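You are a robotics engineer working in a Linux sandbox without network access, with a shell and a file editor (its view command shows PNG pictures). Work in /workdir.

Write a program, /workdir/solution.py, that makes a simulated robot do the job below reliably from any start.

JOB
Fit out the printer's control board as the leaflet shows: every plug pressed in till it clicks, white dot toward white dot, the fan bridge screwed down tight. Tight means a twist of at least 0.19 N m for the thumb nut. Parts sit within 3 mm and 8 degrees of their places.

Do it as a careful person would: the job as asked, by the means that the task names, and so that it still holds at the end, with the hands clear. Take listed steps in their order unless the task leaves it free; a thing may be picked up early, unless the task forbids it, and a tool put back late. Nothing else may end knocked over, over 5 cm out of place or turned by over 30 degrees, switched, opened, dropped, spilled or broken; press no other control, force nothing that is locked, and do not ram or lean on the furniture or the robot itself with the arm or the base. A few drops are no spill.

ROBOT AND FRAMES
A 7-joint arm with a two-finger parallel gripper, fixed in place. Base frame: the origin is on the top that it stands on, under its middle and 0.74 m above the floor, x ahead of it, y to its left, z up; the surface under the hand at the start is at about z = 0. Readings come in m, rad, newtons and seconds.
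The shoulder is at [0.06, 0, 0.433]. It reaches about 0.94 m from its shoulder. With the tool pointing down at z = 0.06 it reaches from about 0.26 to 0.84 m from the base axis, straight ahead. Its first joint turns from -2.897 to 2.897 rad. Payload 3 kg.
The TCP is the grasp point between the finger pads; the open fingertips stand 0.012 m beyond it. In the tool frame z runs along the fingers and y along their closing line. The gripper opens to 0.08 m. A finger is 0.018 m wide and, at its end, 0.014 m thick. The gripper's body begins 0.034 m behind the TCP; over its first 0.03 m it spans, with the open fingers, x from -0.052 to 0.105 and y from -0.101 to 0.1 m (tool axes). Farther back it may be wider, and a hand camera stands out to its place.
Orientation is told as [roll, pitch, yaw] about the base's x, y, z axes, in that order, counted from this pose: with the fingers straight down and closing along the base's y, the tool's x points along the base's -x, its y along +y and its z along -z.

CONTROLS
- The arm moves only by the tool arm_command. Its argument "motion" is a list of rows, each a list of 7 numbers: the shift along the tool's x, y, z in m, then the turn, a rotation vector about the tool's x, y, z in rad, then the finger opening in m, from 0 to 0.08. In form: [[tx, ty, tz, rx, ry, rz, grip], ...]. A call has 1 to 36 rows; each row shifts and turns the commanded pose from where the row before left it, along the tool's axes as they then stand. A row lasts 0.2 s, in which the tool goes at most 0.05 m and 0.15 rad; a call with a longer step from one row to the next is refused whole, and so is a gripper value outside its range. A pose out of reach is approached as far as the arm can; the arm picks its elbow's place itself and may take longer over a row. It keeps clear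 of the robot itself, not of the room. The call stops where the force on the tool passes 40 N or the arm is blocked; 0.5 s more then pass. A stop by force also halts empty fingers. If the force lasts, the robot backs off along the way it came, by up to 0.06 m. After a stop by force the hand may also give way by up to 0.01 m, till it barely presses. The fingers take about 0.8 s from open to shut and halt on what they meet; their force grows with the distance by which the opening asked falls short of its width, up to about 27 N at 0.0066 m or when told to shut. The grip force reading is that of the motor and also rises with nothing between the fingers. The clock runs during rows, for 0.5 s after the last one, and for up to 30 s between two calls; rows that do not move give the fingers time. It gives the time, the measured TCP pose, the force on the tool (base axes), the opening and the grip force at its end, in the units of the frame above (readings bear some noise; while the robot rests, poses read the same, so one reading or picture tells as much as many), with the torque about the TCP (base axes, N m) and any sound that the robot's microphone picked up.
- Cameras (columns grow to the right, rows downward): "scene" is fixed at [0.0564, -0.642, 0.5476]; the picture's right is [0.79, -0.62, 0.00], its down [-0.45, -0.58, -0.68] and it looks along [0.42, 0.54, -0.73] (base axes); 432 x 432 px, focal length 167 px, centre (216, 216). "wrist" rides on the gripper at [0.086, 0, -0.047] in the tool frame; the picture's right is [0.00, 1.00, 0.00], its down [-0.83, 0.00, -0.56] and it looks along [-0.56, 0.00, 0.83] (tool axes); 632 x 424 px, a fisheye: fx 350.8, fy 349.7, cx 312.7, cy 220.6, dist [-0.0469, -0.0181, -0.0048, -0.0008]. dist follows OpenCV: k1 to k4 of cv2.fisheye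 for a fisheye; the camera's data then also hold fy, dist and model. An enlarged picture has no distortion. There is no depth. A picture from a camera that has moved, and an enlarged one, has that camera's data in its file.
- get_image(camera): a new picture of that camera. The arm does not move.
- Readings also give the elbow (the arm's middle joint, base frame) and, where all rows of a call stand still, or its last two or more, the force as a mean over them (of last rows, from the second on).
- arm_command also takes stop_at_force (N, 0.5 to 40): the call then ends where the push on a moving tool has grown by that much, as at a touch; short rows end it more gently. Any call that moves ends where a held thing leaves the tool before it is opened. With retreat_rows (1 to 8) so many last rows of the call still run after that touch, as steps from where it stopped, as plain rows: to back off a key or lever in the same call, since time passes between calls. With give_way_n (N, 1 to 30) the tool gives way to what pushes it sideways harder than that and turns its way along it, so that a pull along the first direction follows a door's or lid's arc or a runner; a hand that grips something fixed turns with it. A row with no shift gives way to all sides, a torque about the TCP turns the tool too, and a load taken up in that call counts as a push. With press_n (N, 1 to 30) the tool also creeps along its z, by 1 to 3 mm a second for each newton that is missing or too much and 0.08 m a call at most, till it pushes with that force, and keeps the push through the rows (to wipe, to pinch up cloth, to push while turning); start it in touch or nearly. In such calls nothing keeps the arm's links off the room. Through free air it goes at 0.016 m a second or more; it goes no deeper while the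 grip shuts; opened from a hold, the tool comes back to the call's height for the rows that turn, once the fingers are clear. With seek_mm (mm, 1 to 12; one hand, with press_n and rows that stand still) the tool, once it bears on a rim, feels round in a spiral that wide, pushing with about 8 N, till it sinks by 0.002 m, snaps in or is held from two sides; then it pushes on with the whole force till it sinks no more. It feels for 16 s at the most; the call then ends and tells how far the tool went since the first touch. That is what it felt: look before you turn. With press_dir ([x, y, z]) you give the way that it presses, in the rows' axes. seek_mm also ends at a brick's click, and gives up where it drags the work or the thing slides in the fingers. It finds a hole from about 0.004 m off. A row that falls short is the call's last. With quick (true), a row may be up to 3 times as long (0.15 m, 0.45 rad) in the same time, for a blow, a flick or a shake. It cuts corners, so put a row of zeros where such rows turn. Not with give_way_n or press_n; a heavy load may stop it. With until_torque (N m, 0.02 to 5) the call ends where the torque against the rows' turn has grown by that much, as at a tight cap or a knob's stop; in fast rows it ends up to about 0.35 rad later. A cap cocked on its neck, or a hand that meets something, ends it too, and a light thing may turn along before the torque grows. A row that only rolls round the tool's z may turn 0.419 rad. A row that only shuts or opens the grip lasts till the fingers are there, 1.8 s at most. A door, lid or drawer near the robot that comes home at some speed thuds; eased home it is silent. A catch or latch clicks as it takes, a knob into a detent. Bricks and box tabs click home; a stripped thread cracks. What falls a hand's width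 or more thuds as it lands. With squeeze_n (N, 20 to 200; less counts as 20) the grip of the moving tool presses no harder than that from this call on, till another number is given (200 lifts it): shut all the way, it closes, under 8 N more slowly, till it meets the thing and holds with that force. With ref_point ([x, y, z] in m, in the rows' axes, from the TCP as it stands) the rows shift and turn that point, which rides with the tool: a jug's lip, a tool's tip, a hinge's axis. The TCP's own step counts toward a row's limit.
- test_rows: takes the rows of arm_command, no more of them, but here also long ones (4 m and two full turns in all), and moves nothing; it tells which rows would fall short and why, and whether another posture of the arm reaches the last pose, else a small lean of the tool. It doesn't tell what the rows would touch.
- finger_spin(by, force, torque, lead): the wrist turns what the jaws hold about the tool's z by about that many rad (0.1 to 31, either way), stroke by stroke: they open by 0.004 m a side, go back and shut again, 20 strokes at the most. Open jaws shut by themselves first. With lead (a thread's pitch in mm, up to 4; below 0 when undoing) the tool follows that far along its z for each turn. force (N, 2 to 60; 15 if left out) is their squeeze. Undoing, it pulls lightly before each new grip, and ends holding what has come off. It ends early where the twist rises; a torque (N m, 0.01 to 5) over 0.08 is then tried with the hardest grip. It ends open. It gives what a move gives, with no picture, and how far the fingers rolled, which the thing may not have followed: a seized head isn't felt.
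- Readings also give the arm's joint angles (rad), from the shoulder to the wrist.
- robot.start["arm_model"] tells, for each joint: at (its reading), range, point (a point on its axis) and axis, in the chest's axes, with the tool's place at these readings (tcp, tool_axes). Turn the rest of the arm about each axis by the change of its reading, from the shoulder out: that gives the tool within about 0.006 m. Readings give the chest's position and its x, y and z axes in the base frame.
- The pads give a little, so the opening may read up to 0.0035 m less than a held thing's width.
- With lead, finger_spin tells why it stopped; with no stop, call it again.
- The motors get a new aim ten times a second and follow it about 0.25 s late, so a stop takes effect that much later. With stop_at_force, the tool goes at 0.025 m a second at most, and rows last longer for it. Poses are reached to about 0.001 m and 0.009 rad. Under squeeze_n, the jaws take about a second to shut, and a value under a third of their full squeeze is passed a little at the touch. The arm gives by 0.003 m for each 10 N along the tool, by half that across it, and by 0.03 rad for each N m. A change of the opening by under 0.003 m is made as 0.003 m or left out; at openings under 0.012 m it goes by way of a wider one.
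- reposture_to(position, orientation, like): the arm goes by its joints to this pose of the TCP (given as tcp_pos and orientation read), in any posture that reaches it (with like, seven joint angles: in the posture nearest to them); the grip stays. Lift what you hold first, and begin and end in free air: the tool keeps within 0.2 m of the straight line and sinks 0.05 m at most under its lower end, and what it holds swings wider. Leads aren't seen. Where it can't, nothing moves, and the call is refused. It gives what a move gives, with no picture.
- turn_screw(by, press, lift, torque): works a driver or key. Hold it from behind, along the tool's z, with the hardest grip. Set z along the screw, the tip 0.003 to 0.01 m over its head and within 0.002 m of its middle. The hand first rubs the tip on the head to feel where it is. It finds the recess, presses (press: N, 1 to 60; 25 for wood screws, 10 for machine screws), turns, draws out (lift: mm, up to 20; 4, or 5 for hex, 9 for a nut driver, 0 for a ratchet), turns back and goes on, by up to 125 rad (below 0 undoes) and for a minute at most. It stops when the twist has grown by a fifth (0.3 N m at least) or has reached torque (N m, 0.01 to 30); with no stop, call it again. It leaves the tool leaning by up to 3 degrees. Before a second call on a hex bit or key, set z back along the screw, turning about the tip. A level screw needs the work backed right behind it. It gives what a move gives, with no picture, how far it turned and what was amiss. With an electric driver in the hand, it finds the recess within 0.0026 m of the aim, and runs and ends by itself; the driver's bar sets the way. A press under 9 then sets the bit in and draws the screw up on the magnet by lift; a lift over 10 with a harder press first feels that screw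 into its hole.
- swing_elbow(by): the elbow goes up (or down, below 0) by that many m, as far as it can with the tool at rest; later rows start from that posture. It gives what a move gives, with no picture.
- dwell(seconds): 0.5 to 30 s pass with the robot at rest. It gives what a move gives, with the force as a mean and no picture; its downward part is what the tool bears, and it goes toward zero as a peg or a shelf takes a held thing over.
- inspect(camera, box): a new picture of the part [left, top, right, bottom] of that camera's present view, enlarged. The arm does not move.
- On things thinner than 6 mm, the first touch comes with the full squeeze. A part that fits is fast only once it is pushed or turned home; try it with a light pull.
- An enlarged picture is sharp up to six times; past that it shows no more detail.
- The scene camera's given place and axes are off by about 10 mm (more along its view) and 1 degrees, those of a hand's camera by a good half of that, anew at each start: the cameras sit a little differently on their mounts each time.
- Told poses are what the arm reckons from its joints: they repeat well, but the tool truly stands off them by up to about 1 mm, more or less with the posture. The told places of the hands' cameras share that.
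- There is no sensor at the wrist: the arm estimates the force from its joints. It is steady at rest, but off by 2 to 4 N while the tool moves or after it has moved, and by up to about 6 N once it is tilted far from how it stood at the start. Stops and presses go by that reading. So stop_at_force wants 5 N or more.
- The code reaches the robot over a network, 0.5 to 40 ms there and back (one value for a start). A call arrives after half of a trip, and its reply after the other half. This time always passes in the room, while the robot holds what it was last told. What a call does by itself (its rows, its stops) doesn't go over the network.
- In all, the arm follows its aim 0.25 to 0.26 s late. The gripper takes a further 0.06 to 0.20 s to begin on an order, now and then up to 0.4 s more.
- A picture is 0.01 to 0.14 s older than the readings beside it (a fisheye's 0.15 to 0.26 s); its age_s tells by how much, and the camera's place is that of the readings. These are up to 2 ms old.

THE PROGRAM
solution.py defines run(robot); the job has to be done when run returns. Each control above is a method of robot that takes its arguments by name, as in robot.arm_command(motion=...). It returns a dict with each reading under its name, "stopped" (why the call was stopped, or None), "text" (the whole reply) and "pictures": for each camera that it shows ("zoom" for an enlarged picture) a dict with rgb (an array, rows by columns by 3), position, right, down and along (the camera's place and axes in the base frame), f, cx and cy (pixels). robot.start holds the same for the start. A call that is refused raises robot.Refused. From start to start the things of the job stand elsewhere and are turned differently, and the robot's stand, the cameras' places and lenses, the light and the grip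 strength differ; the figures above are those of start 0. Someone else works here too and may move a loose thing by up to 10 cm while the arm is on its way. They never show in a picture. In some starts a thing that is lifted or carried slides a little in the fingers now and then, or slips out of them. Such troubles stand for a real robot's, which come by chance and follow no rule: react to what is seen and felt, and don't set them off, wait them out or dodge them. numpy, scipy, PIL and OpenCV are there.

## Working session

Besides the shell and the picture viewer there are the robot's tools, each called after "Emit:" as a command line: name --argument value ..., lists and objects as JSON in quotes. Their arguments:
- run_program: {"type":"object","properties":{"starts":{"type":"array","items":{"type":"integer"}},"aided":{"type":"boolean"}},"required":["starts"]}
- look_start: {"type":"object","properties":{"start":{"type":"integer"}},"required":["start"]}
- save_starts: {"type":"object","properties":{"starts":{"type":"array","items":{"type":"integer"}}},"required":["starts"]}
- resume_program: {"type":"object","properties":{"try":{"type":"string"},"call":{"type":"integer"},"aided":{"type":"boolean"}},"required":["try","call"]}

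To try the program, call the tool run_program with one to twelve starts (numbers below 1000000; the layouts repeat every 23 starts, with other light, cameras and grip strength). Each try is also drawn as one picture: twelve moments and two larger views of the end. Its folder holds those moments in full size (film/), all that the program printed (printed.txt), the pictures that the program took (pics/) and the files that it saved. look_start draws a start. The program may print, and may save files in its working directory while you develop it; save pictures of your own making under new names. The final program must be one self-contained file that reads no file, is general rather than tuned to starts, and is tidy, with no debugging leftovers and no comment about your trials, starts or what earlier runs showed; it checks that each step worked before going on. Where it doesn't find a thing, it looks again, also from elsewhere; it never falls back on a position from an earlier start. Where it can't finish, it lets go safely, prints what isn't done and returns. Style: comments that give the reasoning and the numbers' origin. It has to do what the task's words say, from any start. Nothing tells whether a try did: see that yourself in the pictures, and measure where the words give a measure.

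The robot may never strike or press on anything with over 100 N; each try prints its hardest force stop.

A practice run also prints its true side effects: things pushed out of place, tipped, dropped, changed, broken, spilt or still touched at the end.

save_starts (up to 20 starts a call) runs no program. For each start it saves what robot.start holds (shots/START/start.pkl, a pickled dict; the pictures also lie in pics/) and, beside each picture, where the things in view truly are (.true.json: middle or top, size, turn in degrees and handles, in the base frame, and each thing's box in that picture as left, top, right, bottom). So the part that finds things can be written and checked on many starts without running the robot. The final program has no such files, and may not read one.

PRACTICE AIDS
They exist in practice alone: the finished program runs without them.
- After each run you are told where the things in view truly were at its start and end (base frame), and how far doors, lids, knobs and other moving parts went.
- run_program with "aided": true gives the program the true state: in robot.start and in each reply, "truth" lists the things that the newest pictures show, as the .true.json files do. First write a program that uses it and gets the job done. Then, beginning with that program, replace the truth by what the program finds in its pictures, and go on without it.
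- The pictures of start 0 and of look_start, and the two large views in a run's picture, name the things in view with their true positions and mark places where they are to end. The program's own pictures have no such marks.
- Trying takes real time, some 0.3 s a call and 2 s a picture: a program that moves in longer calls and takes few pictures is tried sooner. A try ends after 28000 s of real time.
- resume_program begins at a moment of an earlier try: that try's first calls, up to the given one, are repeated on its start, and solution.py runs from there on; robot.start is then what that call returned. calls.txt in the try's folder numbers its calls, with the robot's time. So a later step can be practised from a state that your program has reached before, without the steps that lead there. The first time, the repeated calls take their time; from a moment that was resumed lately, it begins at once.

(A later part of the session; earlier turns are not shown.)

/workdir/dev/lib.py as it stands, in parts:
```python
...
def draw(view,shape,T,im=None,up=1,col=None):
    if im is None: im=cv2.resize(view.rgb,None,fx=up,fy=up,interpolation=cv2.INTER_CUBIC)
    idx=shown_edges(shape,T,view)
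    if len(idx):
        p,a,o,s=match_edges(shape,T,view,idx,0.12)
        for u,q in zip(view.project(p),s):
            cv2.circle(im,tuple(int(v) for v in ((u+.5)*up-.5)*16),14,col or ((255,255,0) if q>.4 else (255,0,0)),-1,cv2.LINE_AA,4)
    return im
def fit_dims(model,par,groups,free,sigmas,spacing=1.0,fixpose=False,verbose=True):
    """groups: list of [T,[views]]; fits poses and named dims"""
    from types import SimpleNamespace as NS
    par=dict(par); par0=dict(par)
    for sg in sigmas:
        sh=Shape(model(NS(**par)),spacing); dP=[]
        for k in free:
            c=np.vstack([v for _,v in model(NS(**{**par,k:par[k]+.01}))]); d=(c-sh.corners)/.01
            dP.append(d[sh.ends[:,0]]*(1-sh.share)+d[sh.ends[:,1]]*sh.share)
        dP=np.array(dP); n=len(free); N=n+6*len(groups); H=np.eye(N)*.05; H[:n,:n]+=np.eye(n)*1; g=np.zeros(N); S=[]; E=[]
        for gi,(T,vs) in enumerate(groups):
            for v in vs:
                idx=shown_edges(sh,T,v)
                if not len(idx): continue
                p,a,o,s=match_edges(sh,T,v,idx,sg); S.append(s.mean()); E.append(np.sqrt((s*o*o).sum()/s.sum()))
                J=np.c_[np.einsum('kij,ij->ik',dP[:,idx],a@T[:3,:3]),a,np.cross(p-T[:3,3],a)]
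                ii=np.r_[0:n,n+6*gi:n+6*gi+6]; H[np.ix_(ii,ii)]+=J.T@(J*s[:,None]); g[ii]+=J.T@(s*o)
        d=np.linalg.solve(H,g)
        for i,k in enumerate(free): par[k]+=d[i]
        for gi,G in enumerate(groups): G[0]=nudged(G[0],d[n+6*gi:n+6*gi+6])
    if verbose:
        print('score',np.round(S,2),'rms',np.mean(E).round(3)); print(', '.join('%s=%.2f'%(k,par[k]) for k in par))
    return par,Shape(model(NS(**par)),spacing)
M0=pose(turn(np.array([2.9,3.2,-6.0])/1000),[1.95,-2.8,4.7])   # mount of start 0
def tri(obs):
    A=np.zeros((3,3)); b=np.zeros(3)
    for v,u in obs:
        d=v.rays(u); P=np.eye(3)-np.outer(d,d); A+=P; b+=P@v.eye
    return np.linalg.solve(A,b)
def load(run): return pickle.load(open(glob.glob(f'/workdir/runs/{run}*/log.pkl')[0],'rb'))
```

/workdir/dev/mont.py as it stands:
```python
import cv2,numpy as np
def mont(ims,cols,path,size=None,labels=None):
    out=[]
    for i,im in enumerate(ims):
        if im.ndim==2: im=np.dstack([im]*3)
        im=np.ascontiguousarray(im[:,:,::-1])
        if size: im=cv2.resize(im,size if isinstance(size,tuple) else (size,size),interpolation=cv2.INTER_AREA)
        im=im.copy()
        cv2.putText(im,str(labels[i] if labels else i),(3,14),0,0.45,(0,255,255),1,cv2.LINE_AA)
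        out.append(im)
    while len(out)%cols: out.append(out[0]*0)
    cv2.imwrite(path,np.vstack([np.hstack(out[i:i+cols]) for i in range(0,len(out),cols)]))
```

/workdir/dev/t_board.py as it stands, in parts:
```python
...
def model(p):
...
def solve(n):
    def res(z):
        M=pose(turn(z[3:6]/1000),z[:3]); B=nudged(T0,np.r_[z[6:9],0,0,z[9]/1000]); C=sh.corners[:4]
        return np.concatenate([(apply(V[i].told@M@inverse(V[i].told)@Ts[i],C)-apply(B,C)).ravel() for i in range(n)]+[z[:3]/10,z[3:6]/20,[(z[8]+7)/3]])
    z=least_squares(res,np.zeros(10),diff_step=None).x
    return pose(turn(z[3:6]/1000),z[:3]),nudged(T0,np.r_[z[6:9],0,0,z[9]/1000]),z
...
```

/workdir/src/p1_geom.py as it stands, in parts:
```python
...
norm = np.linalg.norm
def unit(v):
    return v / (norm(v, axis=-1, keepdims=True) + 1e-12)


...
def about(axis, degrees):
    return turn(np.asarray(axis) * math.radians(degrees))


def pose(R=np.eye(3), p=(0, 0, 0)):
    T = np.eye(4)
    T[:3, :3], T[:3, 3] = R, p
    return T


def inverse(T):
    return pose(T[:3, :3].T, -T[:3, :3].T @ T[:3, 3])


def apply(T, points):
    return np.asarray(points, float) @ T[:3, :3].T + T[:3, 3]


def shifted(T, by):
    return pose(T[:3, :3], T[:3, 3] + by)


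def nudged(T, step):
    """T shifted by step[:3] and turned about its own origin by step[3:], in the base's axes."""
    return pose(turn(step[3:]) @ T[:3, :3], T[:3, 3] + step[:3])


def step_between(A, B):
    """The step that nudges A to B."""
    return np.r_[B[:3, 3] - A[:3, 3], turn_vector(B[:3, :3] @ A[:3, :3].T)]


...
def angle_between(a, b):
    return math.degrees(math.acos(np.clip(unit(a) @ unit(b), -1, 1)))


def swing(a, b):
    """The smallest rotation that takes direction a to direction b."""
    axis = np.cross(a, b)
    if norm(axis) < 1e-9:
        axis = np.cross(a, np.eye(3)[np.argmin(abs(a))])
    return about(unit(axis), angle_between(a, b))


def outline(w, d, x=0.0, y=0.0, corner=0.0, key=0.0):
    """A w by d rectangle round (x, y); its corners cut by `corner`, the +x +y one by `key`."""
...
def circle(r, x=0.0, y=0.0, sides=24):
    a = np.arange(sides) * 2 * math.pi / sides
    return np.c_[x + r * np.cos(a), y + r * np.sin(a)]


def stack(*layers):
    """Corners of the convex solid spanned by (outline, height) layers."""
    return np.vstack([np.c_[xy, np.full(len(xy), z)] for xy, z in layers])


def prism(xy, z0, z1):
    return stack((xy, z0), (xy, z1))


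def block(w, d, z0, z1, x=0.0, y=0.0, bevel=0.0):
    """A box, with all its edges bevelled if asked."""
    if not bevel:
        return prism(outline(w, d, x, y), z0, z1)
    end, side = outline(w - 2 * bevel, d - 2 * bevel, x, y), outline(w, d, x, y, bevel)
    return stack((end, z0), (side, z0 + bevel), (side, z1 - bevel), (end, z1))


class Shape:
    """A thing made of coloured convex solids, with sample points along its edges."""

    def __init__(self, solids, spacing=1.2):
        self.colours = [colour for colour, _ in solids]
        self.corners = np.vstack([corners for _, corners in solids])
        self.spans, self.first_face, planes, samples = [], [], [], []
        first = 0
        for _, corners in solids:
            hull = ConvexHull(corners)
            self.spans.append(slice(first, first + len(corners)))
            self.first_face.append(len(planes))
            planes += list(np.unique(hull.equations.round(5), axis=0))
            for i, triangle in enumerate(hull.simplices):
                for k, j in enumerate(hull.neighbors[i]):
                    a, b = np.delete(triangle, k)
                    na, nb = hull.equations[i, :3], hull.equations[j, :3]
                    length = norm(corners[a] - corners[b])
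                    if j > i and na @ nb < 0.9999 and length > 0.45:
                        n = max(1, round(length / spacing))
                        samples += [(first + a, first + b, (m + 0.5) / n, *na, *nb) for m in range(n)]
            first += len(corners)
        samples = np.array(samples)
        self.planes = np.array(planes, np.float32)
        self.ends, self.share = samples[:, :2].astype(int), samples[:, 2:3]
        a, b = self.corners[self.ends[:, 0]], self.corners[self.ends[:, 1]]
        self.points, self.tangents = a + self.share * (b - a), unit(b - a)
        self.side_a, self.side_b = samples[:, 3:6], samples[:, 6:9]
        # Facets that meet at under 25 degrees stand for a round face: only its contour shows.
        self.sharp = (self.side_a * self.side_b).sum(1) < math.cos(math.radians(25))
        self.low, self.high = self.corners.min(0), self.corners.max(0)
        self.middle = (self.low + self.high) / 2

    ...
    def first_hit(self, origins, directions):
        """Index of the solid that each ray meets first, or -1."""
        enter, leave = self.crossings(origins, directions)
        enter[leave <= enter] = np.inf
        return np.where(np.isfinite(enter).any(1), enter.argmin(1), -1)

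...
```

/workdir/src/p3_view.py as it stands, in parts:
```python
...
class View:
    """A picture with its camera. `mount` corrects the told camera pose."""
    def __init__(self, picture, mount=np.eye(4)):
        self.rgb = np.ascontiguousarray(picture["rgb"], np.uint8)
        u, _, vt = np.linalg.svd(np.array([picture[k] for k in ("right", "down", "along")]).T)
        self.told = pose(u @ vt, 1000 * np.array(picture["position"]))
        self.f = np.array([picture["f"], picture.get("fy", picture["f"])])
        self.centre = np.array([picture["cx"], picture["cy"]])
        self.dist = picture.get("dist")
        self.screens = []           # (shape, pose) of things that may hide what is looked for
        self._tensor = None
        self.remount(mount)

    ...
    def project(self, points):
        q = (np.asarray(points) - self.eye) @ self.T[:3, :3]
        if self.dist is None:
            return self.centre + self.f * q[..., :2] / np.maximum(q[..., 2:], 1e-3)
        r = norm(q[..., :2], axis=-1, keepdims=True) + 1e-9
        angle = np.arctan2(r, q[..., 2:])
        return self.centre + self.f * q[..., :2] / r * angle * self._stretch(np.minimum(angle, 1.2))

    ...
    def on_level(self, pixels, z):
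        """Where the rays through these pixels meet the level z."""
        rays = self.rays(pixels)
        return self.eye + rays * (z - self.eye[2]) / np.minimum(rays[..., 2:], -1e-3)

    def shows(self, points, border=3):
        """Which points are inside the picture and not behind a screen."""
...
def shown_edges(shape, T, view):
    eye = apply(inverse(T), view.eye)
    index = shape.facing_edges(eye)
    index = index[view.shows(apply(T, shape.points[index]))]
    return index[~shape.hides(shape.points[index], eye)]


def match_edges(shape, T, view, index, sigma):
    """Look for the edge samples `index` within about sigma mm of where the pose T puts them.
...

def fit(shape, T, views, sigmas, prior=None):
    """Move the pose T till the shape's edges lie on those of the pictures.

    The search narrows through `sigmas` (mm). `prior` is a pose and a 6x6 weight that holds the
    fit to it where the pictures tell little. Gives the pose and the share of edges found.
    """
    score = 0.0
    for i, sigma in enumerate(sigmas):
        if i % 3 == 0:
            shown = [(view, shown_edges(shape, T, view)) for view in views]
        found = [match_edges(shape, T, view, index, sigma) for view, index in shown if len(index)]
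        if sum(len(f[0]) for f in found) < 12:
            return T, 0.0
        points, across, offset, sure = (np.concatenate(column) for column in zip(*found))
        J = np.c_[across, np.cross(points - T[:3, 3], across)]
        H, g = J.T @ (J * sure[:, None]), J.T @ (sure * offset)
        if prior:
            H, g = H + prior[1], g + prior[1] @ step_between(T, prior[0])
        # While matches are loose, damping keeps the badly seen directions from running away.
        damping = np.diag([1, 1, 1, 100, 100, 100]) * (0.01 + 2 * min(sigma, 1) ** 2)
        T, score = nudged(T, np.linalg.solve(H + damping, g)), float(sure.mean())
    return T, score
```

```bash
cd /workdir/dev; cat >> lib.py <<'EOF'
def pic(path,mount=np.eye(4)):
    c=json.load(open(path[:-4]+'.json')); c['rgb']=cv2.imread(path)[:,:,::-1]; return View(c,mount)
EOF
python3 -c "
from lib import *
a=pic('../runs/003_start0/pics/002_wrist.png',M0); V=[View(l['c'],M0) for l in load('004')]
B=inverse(pose(about(Z,-45),[424.5,-283.3,0]))
print(apply(B,[tri([(a,(464,309)),(V[12],(127,305))]),tri([(a,(68,337)),(V[9],(102,368))]),tri([(a,(106,119)),(V[1],(130,405))])]))
"
cat > ../src/p4_find.py <<'EOF'
# ----------------------------------------------------------------------------------------------
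# Colours, and finding a part's pose with no first guess
# ----------------------------------------------------------------------------------------------

# Hue (degrees), its tolerance and the least saturation of the parts' colours. The table has the
# heat sinks' hue but at most half their saturation.
HUES = {"blue": (220, 18, 0.58), "purple": (272, 26, 0.35), "yellow": (44, 12, 0.45),
        "orange": (20, 10, 0.5), "red": (356, 12, 0.45), "green": (124, 15, 0.38),
        "teal": (176, 11, 0.48), "pcb": (142, 22, 0.3)}


def colour_masks(rgb, table):
    """Masks of the named colours; `table` is the table's colour, the measure for the greys."""
    rgb = rgb.astype(np.float32) + 0.5
    hue, saturation, value = cv2.split(cv2.cvtColor(rgb, cv2.COLOR_RGB2HSV))
    masks = {name: (abs((hue - middle + 180) % 360 - 180) < span) & (saturation > least) & (value > 22)
             for name, (middle, span, least) in HUES.items()}
    tint = math.log(table[2] / table[0])
    coloured = np.any([masks[name] for name in HUES], axis=0) & (value * saturation > 14)
    blueness = np.log(rgb[..., 2] / rgb[..., 0])
    masks["black"] = ~coloured & ((value < 0.25 * table[2]) | ((value < 0.8 * table[2]) & (blueness < tint - 0.17)))
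    masks["white"] = ~coloured & (value > 0.55 * table[2]) & (blueness < tint - 0.2)
    return masks


def sphere(n):
    """n directions spread evenly."""
    z = 1 - (2 * np.arange(n) + 1) / n
    a = np.arange(n) * math.pi * (3 - math.sqrt(5))
    return np.c_[np.sqrt(1 - z * z) * np.cos(a), np.sqrt(1 - z * z) * np.sin(a), z]


class Gallery:
    """Small colour-label pictures of a shape from all sides, centred on its main colour."""

    SIZE = 40

    def __init__(self, shape, main):
        self.shape, self.main = shape, main
        self.colours = sorted(set(shape.colours) - {"any"}, key=lambda name: (name != main, name))
        self.pitch = 1.2 * norm(shape.high - shape.low) / self.SIZE
        steps = (np.arange(self.SIZE) - (self.SIZE - 1) / 2) * self.pitch
        self.grid = np.stack([*np.meshgrid(steps, steps), np.zeros((self.SIZE,) * 2)], -1).reshape(-1, 3)
        self.sides = [swing(Z, direction) for direction in sphere(260)]
        self.anchors, pictures = [], []
        for R in self.sides:
            anchor = shape.middle
            for _ in range(2):
                origins = anchor + self.grid @ R.T
                labels = self.labels(origins, np.tile(R[:, 2], (len(origins), 1)))
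                centred, anchor = anchor, origins[labels[0]].mean(0) if labels[0].any() else anchor
            self.anchors.append(centred)
            pictures.append(labels.ravel())
        self.pictures = np.array(pictures, np.float32)

    def labels(self, origins, directions):
        names = np.array(self.shape.colours + [""])[self.shape.first_hit(origins, directions)]
        return np.array([names == name for name in self.colours])

    def sampled(self, view, points, table):
        """The view's colours at these points, as labels() gives the shape's."""
        pixels = view.project(points).astype(np.float32).reshape(-1, self.SIZE ** 2, 2)
        masks = colour_masks(cv2.remap(view.smooth, pixels, None, cv2.INTER_LINEAR), table)
        return np.stack([masks[name] for name in self.colours], 1)

    def guesses(self, view, centre, table, count):
        """The most different poses that explain the blob of the main colour round `centre`."""
        frames = [swing(Z, centre - view.eye) @ about(Z, a) for a in range(0, 360, 8)]
        seen = self.sampled(view, centre + np.array([self.grid @ F.T for F in frames]), table)
        weight = np.where(np.arange(len(self.colours)) == 0, 1, 0.6)[:, None].astype(np.float32)
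        scores = self.pictures @ ((seen - np.float32(0.5)) * weight).reshape(len(frames), -1).T
        found = []
        for flat in np.argsort(-scores, axis=None)[:600]:
            i, j = divmod(flat, len(frames))
            R = frames[j] @ self.sides[i].T
            if all(np.trace(R.T @ T[:3, :3]) < 1 + 2 * math.cos(math.radians(22)) for T in found):
                found.append(pose(R, centre - R @ self.anchors[i]))
                if len(found) == count:
                    break
        return found

    def agreement(self, T, view, table):
        """How well the shape at T explains the view's colours (0..1)."""
        centre = apply(T, self.shape.middle)
        points = centre + self.grid @ swing(Z, centre - view.eye).T
        shown = view.shows(points)
        want = self.labels(apply(inverse(T), points), unit(points - view.eye) @ T[:3, :3]) & shown
        seen = self.sampled(view, points, table)[0] & shown
        return (want & seen).sum() / max((want.any(0) | seen[0]).sum(), 1)
EOF
python3 - <<'EOF'
s=open('/workdir/src/p3_view.py').read()
s=s.replace("""        self._tensor = None
        self.remount""","""        self.smooth = cv2.GaussianBlur(self.rgb, (0, 0), 0.7)
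        self._tensor = None
        self.remount""")
s=s[:s.index("def fit(")]+'''def fit(shape, T, views, sigmas, prior=None):
    """Move the pose T till the shape's edges lie on those of the pictures.

    The search narrows through `sigmas` (mm). `prior` is a pose and a 6x6 weight that holds the
    fit to it where the pictures tell little. Each camera but the last may shift a little, as told
    places scatter by some 0.3 mm. Gives the pose and the share of edges found.
    """
    size = 3 + 3 * len(views)
    slips, score = np.zeros((len(views), 3)), 0.0
    for i, sigma in enumerate(sigmas):
        if i % 3 == 0:
            shown = [shown_edges(shape, T, view) for view in views]
        H, g, found = np.zeros((size + 3, size + 3)), np.zeros(size + 3), []
        for k, (view, index) in enumerate(zip(views, shown)):
            if len(index):
                points, across, offset, sure = match_edges(shape, shifted(T, slips[k]), view, index, sigma)
                J = np.c_[across, np.cross(points - T[:3, 3], across), across]
                columns = np.r_[0:6, 6 + 3 * k:9 + 3 * k]
                H[np.ix_(columns, columns)] += J.T @ (J * sure[:, None])
                g[columns] += J.T @ (sure * offset)
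                found.append(sure)
        if sum(map(len, found)) < 12:
            return T, 0.0
        H[6:, 6:] += 8 * np.eye(size - 3)
        g[6:] -= 8 * slips.ravel()
        if prior:
            H[:6, :6] += prior[1]
            g[:6] += prior[1] @ step_between(T, prior[0])
        # While matches are loose, damping keeps the badly seen directions from running away.
        H[:6, :6] += np.diag([1, 1, 1, 100, 100, 100]) * (0.01 + 2 * min(sigma, 1) ** 2)
        step = np.linalg.solve(H[:size, :size], g[:size])
        T, score = nudged(T, step[:6]), float(np.concatenate(found).mean())
        slips[:-1] += step[6:].reshape(-1, 3)
    return T, score
'''
open('/workdir/src/p3_view.py','w').write(s)
s=open('/workdir/src/p1_geom.py').read()
s=s.replace('''    """A thing made of coloured convex solids, with sample points along its edges."""

    def __init__(self, solids, spacing=1.2):
''','''    """A thing made of (colour, corners) convex solids, with sample points along their edges.

    `fillers` are solids that hide and colour like the rest, but whose edges aren't looked for.
    """

    def __init__(self, solids, spacing=1.2, fillers=()):
        edged, solids = sum(len(corners) for _, corners in solids), [*solids, *fillers]
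''').replace("length > 0.45:","length > 0.45 and first < edged:")
open('/workdir/src/p1_geom.py','w').write(s)
s=open('/workdir/dev/lib.py').read()
s=s.replace("sh=Shape(model(NS(**par)),spacing); dP","sh=mk(model(NS(**par)),spacing); dP").replace("return par,Shape(","return par,mk(")
s+='''
def mk(s,spacing=1.0): return Shape([x for x in s if x[0][0]!='_'],spacing,[(x[0][1:],x[1]) for x in s if x[0][0]=='_'])
'''
open('/workdir/dev/lib.py','w').write(s)
EOF
cat > models.py <<'EOF'
from lib import *
def sidew(c): return c[:,[2,0,1]]   # extrude along x: outline in (y,z)
def m_driver(p,c='blue'):
    o=lambda b:outline(p.bw-2*b,p.bd-2*b,key=p.key)
    return [('black',stack((o(p.bc),0),(o(0),p.bz),(o(0),p.bh))),('purple',block(p.pw,p.pd,p.bh,p.ph,bevel=p.pb)),
      (c,block(p.hw,p.hd,p.ph,p.hh,0,p.hy))]+[(c,block(p.ft,p.fd,p.hh,p.top,s*p.fx,p.hy)) for s in(-1,1)]+[
      ('white',prism(circle(p.dr,p.dx,p.dy,12),p.ph,p.ph+p.dh)),('_'+c,block(2*p.fx,p.fd-.2,p.hh,p.top-.1,0,p.hy))]
def m_green(p):
    o=lambda b:outline(p.bw-2*b,p.bd-2*b,key=p.key)
    return [('green',stack((o(p.bc),0),(o(0),p.bz),(o(0),p.bh))),('green',block(p.w,p.d,p.bh,p.top,0,p.y,p.b)),
      ('white',prism(circle(p.dr,p.dx,p.dy,12),p.top,p.top+p.dh))]+[('any',prism(circle(p.sr,s*p.sx,p.sy,8),p.top,p.top+p.sh)) for s in(-1,1)][:0]+[
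      ('black',block(p.hw,.1,p.h0,p.h1,s*p.hx,p.y-p.d/2-.05)) for s in(-1,1)]
def m_relay(p):
    o=lambda b:outline(p.bw-2*b,p.bd-2*b,key=p.key)
    return [('black',stack((o(p.bc),0),(o(0),p.bz),(o(0),p.bh))),('orange',block(p.w,p.d,p.bh,p.top,0,0,p.b)),
      ('white',prism(circle(p.dr,p.dx,p.dy,12),p.top,p.top+p.dh))]
def m_fuse(p,c='red'):
    return [('white',stack((outline(p.bw-2*p.bx,p.bd-2*p.bc,0,s*p.by),0),(outline(p.bw,p.bd,0,s*p.by),p.bz),(outline(p.bw,p.bd,0,s*p.by),p.bh))) for s in(-1,1)]+[(c,block(p.w,p.d,p.bh,p.top,0,0,p.b))]
def m_radio(p):
    o=lambda b:outline(p.bw-2*b,p.bd-2*b,key=p.key)
    return [('black',stack((o(p.bc),0),(o(0),p.bz),(o(0),p.bh))),('blue',block(p.w,p.d,p.bh,p.top,p.x,0,p.b)),('white',block(p.cw,p.cd,p.c0,p.c1,p.cx,0,p.cb)),
      ('black',block(p.kw,p.kd,p.k0,p.k1,p.kx,0)),('white',sidew(prism(circle(p.dr,p.dy,p.dz,12),p.x-p.dh,p.x+p.dh)))]+[('yellow',block(.05,p.aw,p.a0,p.a1,p.x-p.w/2-.05,p.ay+i*p.ast)) for i in range(5)]
def rr(w,d,r):
    a=np.radians(np.arange(0,91,22.5)); q=np.c_[w/2-r+r*np.cos(a),d/2-r+r*np.sin(a)]
    return np.vstack([q*s for s in((1,1),(-1,1),(1,-1),(-1,-1))])
def m_stick(p):
    return [('white',block(p.bw,p.bd,0,p.bh)),('teal',stack((rr(p.w,p.d,p.r),p.bh),(rr(p.w,p.d,p.r),p.t0),(rr(p.w2,p.d2,p.r2),p.top)))]
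def m_spacer(p):
    return [('white',stack((circle(p.r-p.b),0),(circle(p.r),p.b),(circle(p.r),p.h-p.b),(circle(p.r-p.b),p.h))),('any',prism(circle(p.hr),-.03,p.h+.03))]
def m_nut(p):
    return [('yellow',prism(circle(p.r),0,p.h)),('any',prism(circle(p.hr),-.03,p.h+.03))]
def m_bridge(p):
    return [('orange',block(p.w,p.d,0,p.t))]+[('any',prism(circle(p.hr,s*p.hx),-.03,p.t+.03)) for s in(-1,1)]+[('black',prism(rr(p.fw,p.fw,p.fr)+[i*p.fx,0],p.t,p.top)) for i in(-1,0,1)]+[('white',prism(circle(p.ur,i*p.fx),p.top,p.top+.03)) for i in(-1,0,1)]
PAR=dict(
 driver=dict(bw=12.5,bd=19,key=3.5,bc=.6,bz=1,bh=7.8,pw=17,pd=25,ph=9.4,pb=.3,hw=13,hd=13,hh=11.4,hy=-1,ft=.9,fd=13,fx=5.8,top=22.4,dr=1.5,dx=5.5,dy=9.5,dh=.3),
 green=dict(bw=12,bd=9,key=2.5,bc=.6,bz=1,bh=7.8,w=15,d=15,top=21.5,y=0,b=.8,dr=1.4,dx=4.5,dy=4.5,dh=.3,hw=4.5,h0=11.5,h1=17.5,hx=3.6,sr=2,sx=3.6,sy=-2,sh=.6),
 relay=dict(bw=12,bd=16,key=3.5,bc=.6,bz=1,bh=5.8,w=17,d=22,top=23.8,b=.8,dr=1.5,dx=5.5,dy=8,dh=.3),
 fuse=dict(bw=1.2,bx=.2,bd=5.2,bc=.6,by=4.6,bz=1,bh=6.6,w=5,d=19,top=18.6,b=.7),
 radio=dict(bw=6,bd=19,key=2,bc=.6,bz=1,bh=7.8,w=1.6,d=24,top=39.8,x=0,b=.3,cw=2.6,cd=20,c0=11,c1=30,cx=-2.1,cb=.5,kw=2.6,kd=20,k0=11,k1=30,kx=2.1,dr=1.5,dy=9,dz=35.5,dh=1.1,aw=1.2,a0=32.5,a1=38,ay=-8.5,ast=3),
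 stick=dict(bw=4.5,bd=12,bh=11,w=8,d=18,r=3,t0=40,w2=6,d2=15,r2=2,top=42),
 spacer=dict(r=8,b=.7,h=34,hr=3.8),nut=dict(r=12.2,h=14,hr=3.3),
 bridge=dict(w=220,d=44,t=4,hr=3.5,hx=96,fw=40,fr=3,fx=46,top=14,ur=8))
MOD=dict(blue=(m_driver,'driver','blue'),gold=(lambda p:m_driver(p,'yellow'),'driver','yellow'),green=(m_green,'green','green'),relay=(m_relay,'relay','orange'),red=(m_fuse,'fuse','red'),yellow=(lambda p:m_fuse(p,'yellow'),'fuse','yellow'),wifi=(m_radio,'radio','blue'),stick=(m_stick,'stick','teal'),spacer=(m_spacer,'spacer','white'),nut=(m_nut,'nut','yellow'),bridge=(m_bridge,'bridge','orange'))
EOF
cat > t_parts.py <<'EOF'
from models import *
from types import SimpleNamespace as NS
P=[l for l in load('005') if 'board' not in l['name']]; L8=load('008')
items=[(P[i]['name'],[P[i],P[i+1]]) for i in range(0,18,2)]+[('green',[P[23]]),('relay',[L8[5]]),('wifi',L8[12:15]+[P[21]]),('stick',L8[15:18]+[P[19]]),('bridge',L8[8:10])]
table=np.array([105,130,155.]); G={}
for name,ls in items:
    V=[View(l['c'],M0) for l in ls]; m,k,col=MOD[name]; sh=mk(m(NS(**PAR[k])),1.2 if k!='bridge' else 3)
    t0=time.time(); gal=Gallery(sh,col); t1=time.time(); cs=[]
    for v in V:
        mask=colour_masks(v.smooth,table)[col]; y,x=np.nonzero(mask); s=np.hypot(x-316,y-316)<(260 if k!='bridge' else 999); cs.append((v,(x[s].mean(),y[s].mean())))
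    c=tri(cs) if len(V)>1 else V[0].on_level(cs[0][1],9)
    R=[]
    for T in gal.guesses(V[0],c,table,10):
        T,s=fit(sh,T,V,[1.5,1.2,1,.8,.6,.5,.4,.3,.2,.15]); R.append((s+np.mean([gal.agreement(T,v,table) for v in V]),s,T))
    R.sort(key=lambda r:-r[0]); T=R[0][2]
    print(name,'%.1f %.1f'%(t1-t0,time.time()-t1),np.round([r[0] for r in R[:5]],2),round(R[0][1],2),apply(T,sh.middle),'up',T[2,:3],'tilt %.0f'%angle_between(T[:3,2],Z))
    G.setdefault(k,[m,[]])[1].append([T,V])
ims=[]
fixed=dict(driver='pd',green='d',relay='d',fuse='d',radio='d',stick='d',spacer='h',nut='h',bridge='hx')
for k,(m,g) in G.items():
    print(k); par,sh=fit_dims(m,PAR[k],g,[x for x in PAR[k] if x!=fixed[k]],[.4,.3,.3,.2,.2,.15,.15,.1,.1,.1],.7)
    for T,V in g[:1]: ims+=[draw(v,sh,T)[70:-70,70:-70] for v in V[:2]]
mont(ims[:15],5,'../pics/a.jpg',390)
EOF
python3 t_parts.py
```

```text
[[-134.31  276.28  264.1 ]
 [ 275.92  350.09  265.65]
 [ 258.78  168.45   57.71]]
blue 0.5 0.4 [1.48 1.47 1.21 1.21 1.19] 0.61 [ 221.44 -272.09    7.57] up [ 0.99 -0.   -0.12] tilt 97
blue 0.5 0.3 [1.51 1.36 1.25 1.24 1.19] 0.56 [ 339.33 -178.6    11.42] up [ 0.94 -0.32 -0.13] tilt 98
gold 0.5 0.4 [1.5  1.36 1.35 1.24 1.07] 0.63 [ 371.31 -142.43    8.16] up [ 0.98  0.   -0.18] tilt 101
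yellow 0.3 0.3 [1.63 1.62 1.62 1.62 1.62] 0.72 [ 535.53 -250.87    2.09] up [ 1.   -0.    0.04] tilt 88
red 0.3 0.2 [1.55 1.55 1.55 1.49 1.48] 0.68 [ 477.08 -517.84    2.44] up [ 1.    0.   -0.02] tilt 91
green 0.4 0.3 [1.32 1.31 1.27 1.19 1.15] 0.52 [ 288.22 -580.05    7.3 ] up [ 1.   -0.   -0.01] tilt 90
green 0.4 0.3 [1.48 1.37 1.28 1.27 1.14] 0.62 [ 232.75 -466.61    6.26] up [1. 0. 0.] tilt 90
nut 0.2 0.2 [1.17 1.16 1.16 1.15 1.15] 0.33 [ 118.05 -389.63    6.38] up [-0.01 -0.01  1.  ] tilt 1
spacer 0.3 0.3 [1.54 1.53 1.53 1.53 1.53] 0.86 [ 495.6  -464.71   16.79] up [ 0. -0. -1.] tilt 180
green 0.4 0.1 [1.55 1.39 1.17 1.14 1.13] 0.7 [ 577.76 -647.54    7.43] up [ 1.   -0.   -0.02] tilt 91
relay 0.3 0.1 [1.41 1.39 1.37 1.35 1.34] 0.46 [247.14  24.78   3.43] up [-0.97  0.18  0.17] tilt 80
wifi 0.7 0.8 [1.06 1.02 0.92 0.77 0.46] 0.35 [ 694.01 -476.8    26.28] up [-0.04 -0.    1.  ] tilt 2
stick 0.2 0.5 [1.3  1.3  1.3  0.74 0.74] 0.43 [ 624.61 -502.45   27.85] up [-0.03  0.01  1.  ] tilt 2
bridge 0.8 0.4 [0.49 0.48 0.43 0.43 0.37] 0.15 [ 335.42 -365.16  -82.84] up [-0.05  0.49  0.87] tilt 30
driver
score [0.69 0.64 0.6  0.57 0.51 0.57] rms 0.062
bw=12.15, bd=19.00, key=2.99, bc=0.90, bz=0.80, bh=8.03, pw=16.37, pd=25.00, ph=9.68, pb=0.29, hw=13.17, hd=13.69, hh=11.74, hy=-1.03, ft=1.41, fd=13.61, fx=5.74, top=22.87, dr=1.54, dx=5.36, dy=9.63, dh=0.15
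fuse
score [0.77 0.76 0.5  0.61] rms 0.058
bw=1.14, bx=0.46, bd=5.25, bc=0.94, by=4.58, bz=0.65, bh=6.68, w=5.31, d=19.00, top=19.02, b=0.71
green
score [0.5  0.63 0.53 0.66 0.79] rms 0.058
bw=12.07, bd=9.07, key=2.50, bc=0.76, bz=0.76, bh=7.87, w=15.09, d=15.00, top=21.82, y=-0.03, b=0.80, dr=1.49, dx=4.97, dy=4.95, dh=0.21, hw=4.63, h0=10.78, h1=16.93, hx=3.60, sr=2.00, sx=3.60, sy=-2.00, sh=0.60
nut
score [0.24 0.38] rms 0.069
r=12.44, h=14.00, hr=3.34
spacer
score [0.56 0.79] rms 0.062
r=8.05, b=0.59, h=34.00, hr=3.79
relay
score [0.52] rms 0.062
bw=11.97, bd=15.78, key=3.50, bc=0.30, bz=1.29, bh=5.92, w=17.12, d=22.00, top=23.74, b=1.12, dr=1.50, dx=5.50, dy=8.00, dh=0.30
radio
score [0.42 0.39 0.31 0.26] rms 0.077
bw=5.20, bd=19.34, key=1.65, bc=0.83, bz=1.24, bh=7.79, w=1.78, d=24.00, top=39.64, x=0.73, b=0.10, cw=2.56, cd=19.43, c0=10.93, c1=29.52, cx=-2.37, cb=0.78, kw=2.26, kd=20.71, k0=10.81, k1=30.10, kx=2.72, dr=1.71, dy=9.35, dz=35.69, dh=1.87, aw=1.20, a0=32.50, a1=38.00, ay=-8.50, ast=3.00
stick
score [0.61 0.12 0.22 0.76] rms 0.077
bw=4.08, bd=12.65, bh=11.97, w=8.75, d=18.00, r=3.37, t0=38.52, w2=5.45, d2=15.06, r2=1.48, top=39.95
bridge
score [0.36 0.11] rms 0.296
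w=220.87, d=39.54, t=5.60, hr=3.81, hx=96.00, fw=39.48, fr=5.60, fx=46.79, top=14.65, ur=7.60
```

View /workdir/pics/a.jpg

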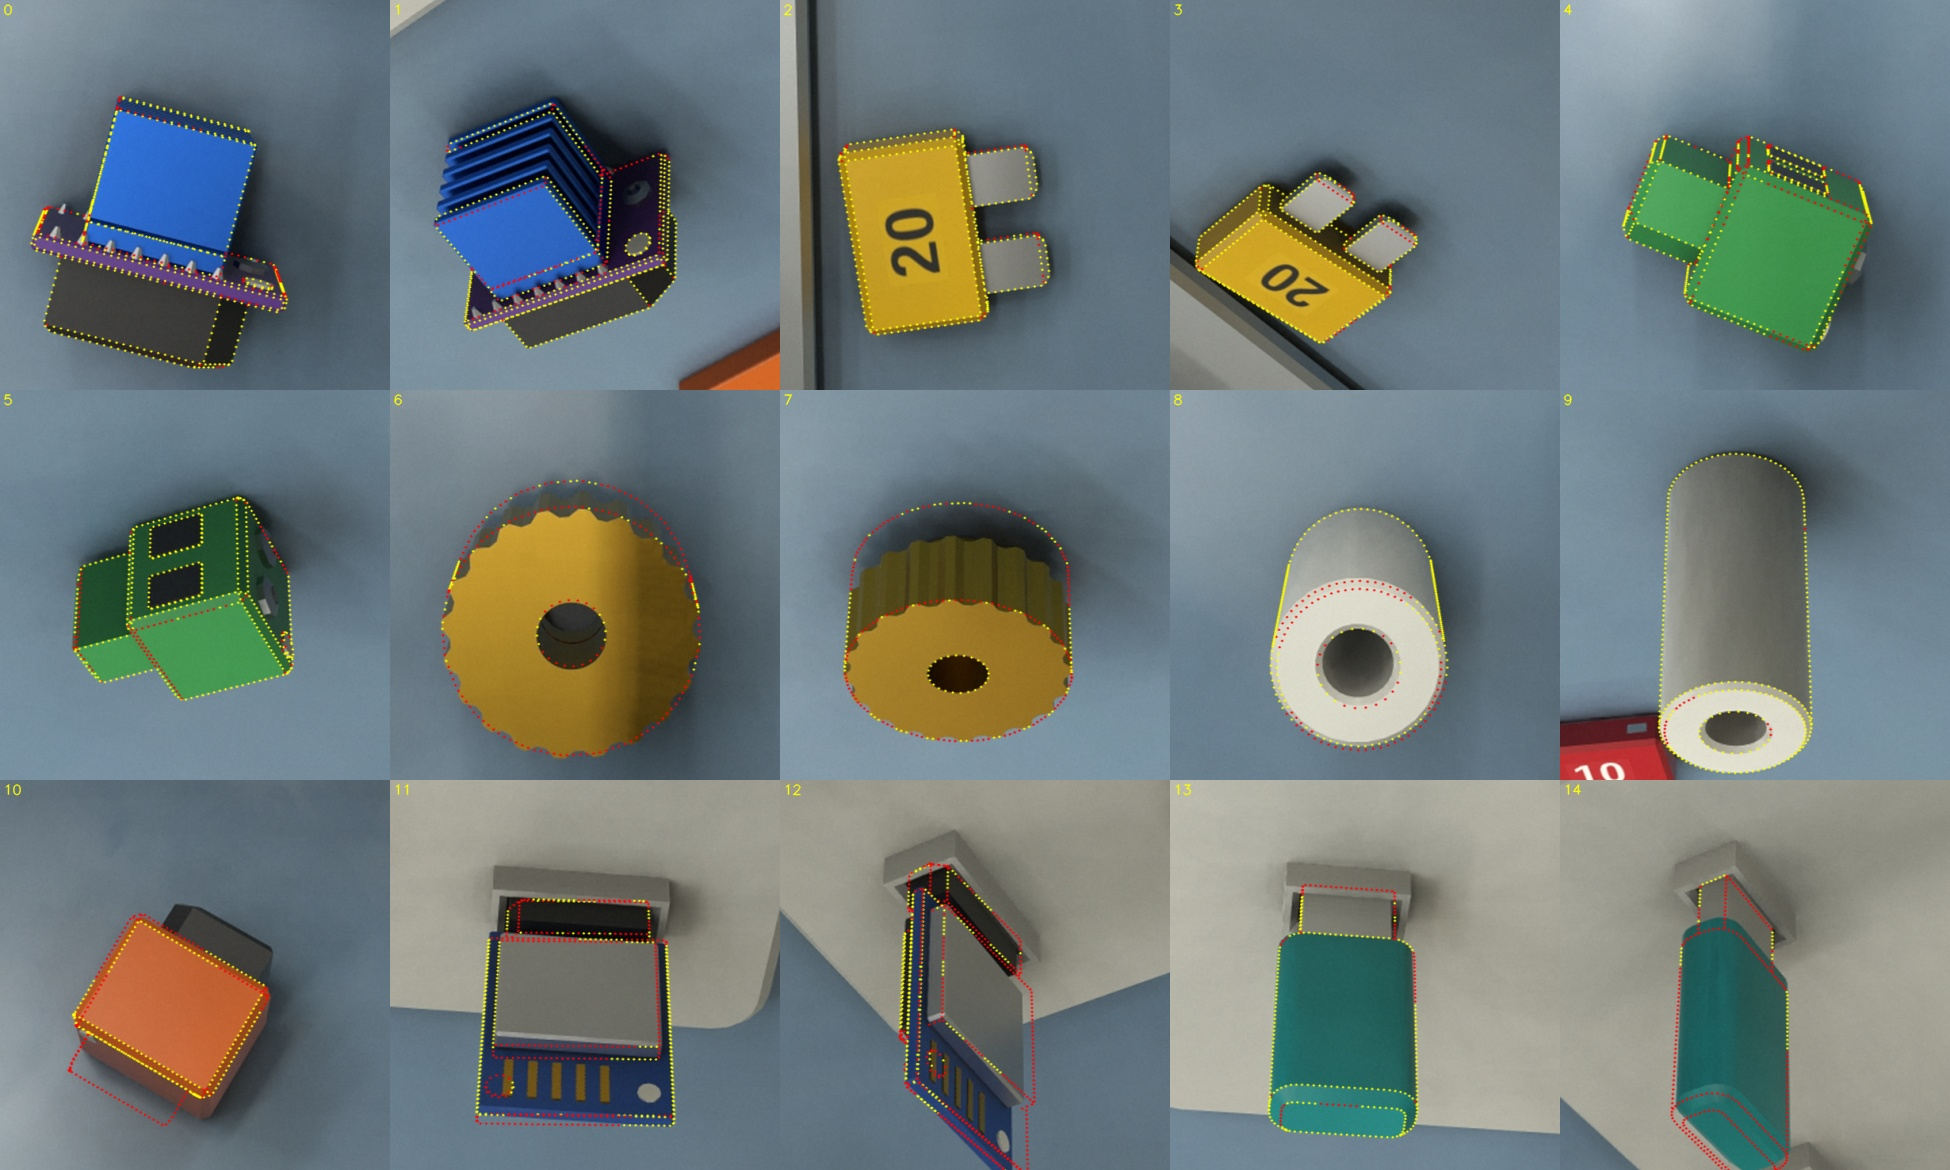

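```bash
cd /workdir/dev
cat > t_col.py <<'EOF'
from lib import *
bl=lambda c:np.log(c[...,2]/c[...,0])
for i in list(range(0,25))+[46]:
    d=pickle.load(open(f'../shots/{i}/start.pkl','rb')); v=View(d['pictures']['wrist']); f=v.smooth.astype('f4')+.5
    hsv=cv2.cvtColor(f,cv2.COLOR_RGB2HSV)
    t=f[(abs(hsv[...,0]-205)<25)&(hsv[...,1]>.1)&(hsv[...,2]>50)]; tab=np.median(t,0)
    pad=np.median(f[350:375,145:160].reshape(-1,3),0)
    T=json.load(open(f'../shots/{i}/pics/000_wrist.true.json'))['things']; h=None; sp=[]
    for x in T:
        if 'stick' in x['name']:
            u=v.project(np.array(x['centre'])*[1000,1000,0]+[0,0,6]+about(Z,x['yaw'])@[-25,25,0]).astype(int)
            if 0<u[0]<630 and 0<u[1]<330: h=f[u[1],u[0]]
        if 'spacer' in x['name']:
            u=v.project(np.array(x['centre'])*[1000,1000,600]).astype(int)
            if 0<u[0]<630 and 0<u[1]<330: sp+=[bl(f[u[1],u[0]]),f[u[1],u[0]].max()/tab[2]]
    print(i,tab.round(),np.percentile(bl(t),[2,50,98]),'pad',bl(pad).round(2),'holder',h is not None and np.array([bl(h),h.max()/tab[2]]),np.array(sp))
for run,i,pts in (('008',5,[(330,260),(350,420),(100,100)]),('008',12,[(310,330),(310,250),(200,410),(310,560),(310,100)]),('005',9,[(250,470),(330,460),(100,200),(500,500)])):
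    f=View(load(run)[i]['c']).smooth.astype(float); print([(f[y,x],bl(f[y,x]).round(2)) for x,y in pts])
EOF
python3 t_col.py
```

```text
0 [110. 130. 142.] [0.14 0.26 0.3 ] pad -0.02 holder [-0.09  1.22] [-0.05  0.8  -0.04  0.76]
1 [122. 150. 172.] [0.16 0.33 0.37] pad 0.08 holder [-0.01  1.15] [0.06 0.78]
2 [110. 130. 144.] [0.14 0.26 0.3 ] pad -0.05 holder [-0.09  1.25] [-0.09  1.44 -0.07  0.99]
3 [110. 130. 142.] [0.15 0.25 0.28] pad -0.07 holder [-0.11  1.31] [-0.1   1.56 -0.08  0.99]
4 [110. 134. 154.] [0.16 0.33 0.36] pad 0.02 holder [-0.03  1.29] [0.19 0.84]
5 [ 92. 106. 114.] [0.11 0.2  0.25] pad -0.15 holder [-0.15  1.38] [-0.05  0.69 -0.11  1.33]
6 [118. 130. 140.] [0.11 0.16 0.21] pad -0.18 holder [-0.2   1.44] [-0.07  0.78 -0.11  0.99]
7 [ 92. 108. 114.] [0.12 0.21 0.25] pad -0.1 holder [-0.14  1.48] [0.07 0.87 0.15 0.9 ]
8 [ 94. 114. 126.] [0.19 0.29 0.33] pad 0.0 holder [-0.05  1.37] [0.21 0.83]
9 [ 86. 102. 108.] [0.13 0.22 0.26] pad -0.15 holder [-0.14  1.27] [ 0.    0.01 -0.06  0.96]
10 [112. 122. 130.] [0.11 0.15 0.19] pad -0.18 holder [-0.18  1.45] [-0.18  1.24 -0.1   1.14]
11 [108. 126. 138.] [0.14 0.25 0.29] pad -0.02 holder [-0.09  1.2 ] [-0.07  1.54]
12 [108. 130. 142.] [0.13 0.26 0.36] pad -0.05 holder [1.12 0.56] []
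13 [ 96. 108. 114.] [0.11 0.16 0.19] pad -0.15 holder False [-0.12  0.93 -0.02  1.1 ]
14 [ 98. 110. 114.] [0.11 0.14 0.18] pad -0.15 holder False [-0.13  1.12]
15 [ 96. 108. 114.] [0.11 0.17 0.22] pad -0.11 holder False [-0.12  1.02]
16 [106. 122. 132.] [0.12 0.2  0.24] pad -0.06 holder False [-0.05  0.67]
17 [ 92. 104. 104.] [0.11 0.12 0.15] pad -0.34 holder [-0.22  1.91] [-0.2   0.68]
18 [ 76.  92. 104.] [0.15 0.28 0.33] pad -0.07 holder [-0.07  1.16] [0.01 1.13 0.27 0.86]
19 [ 96. 112. 116.] [0.12 0.19 0.24] pad -0.12 holder False [ 0.01  0.95 -0.04  1.11]
20 [142. 158. 174.] [0.13 0.21 0.32] pad -0.01 holder [-0.07  1.03] [0.03 0.59 0.08 0.57]
21 [ 94. 104. 110.] [0.11 0.15 0.19] pad -0.2 holder [-0.19  1.42] [-0.13  1.14 -0.15  1.21]
22 [130. 146. 156.] [0.11 0.19 0.23] pad -0.13 holder False [-0.12  0.69]
23 [102. 124. 136.] [0.16 0.28 0.32] pad 0.0 holder [-0.06  1.32] [ 0.02  0.63 -0.01  1.09]
24 [ 98. 116. 130.] [0.15 0.28 0.32] pad -0.08 holder [-0.08  1.25] [-0.06  1.24]
46 [110. 134. 148.] [0.16 0.31 0.35] pad 0.03 holder [-0.03  1.29] [-0.01  0.83 -0.01  0.93]
[(array([62., 61., 58.]), np.float64(-0.07)), (array([198., 102.,  54.]), np.float64(-1.3)), (array([ 98., 112., 123.]), np.float64(0.23))]
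[(array([111., 110., 102.]), np.float64(-0.08)), (array([31., 31., 29.]), np.float64(-0.07)), (array([27., 41., 71.]), np.float64(0.97)), (array([101., 121., 136.]), np.float64(0.3)), (array([155., 153., 143.]), np.float64(-0.08))]
[(array([60., 61., 59.]), np.float64(-0.02)), (array([55., 55., 53.]), np.float64(-0.04)), (array([124., 141., 153.]), np.float64(0.21)), (array([ 77.,  93., 104.]), np.float64(0.3))]
```

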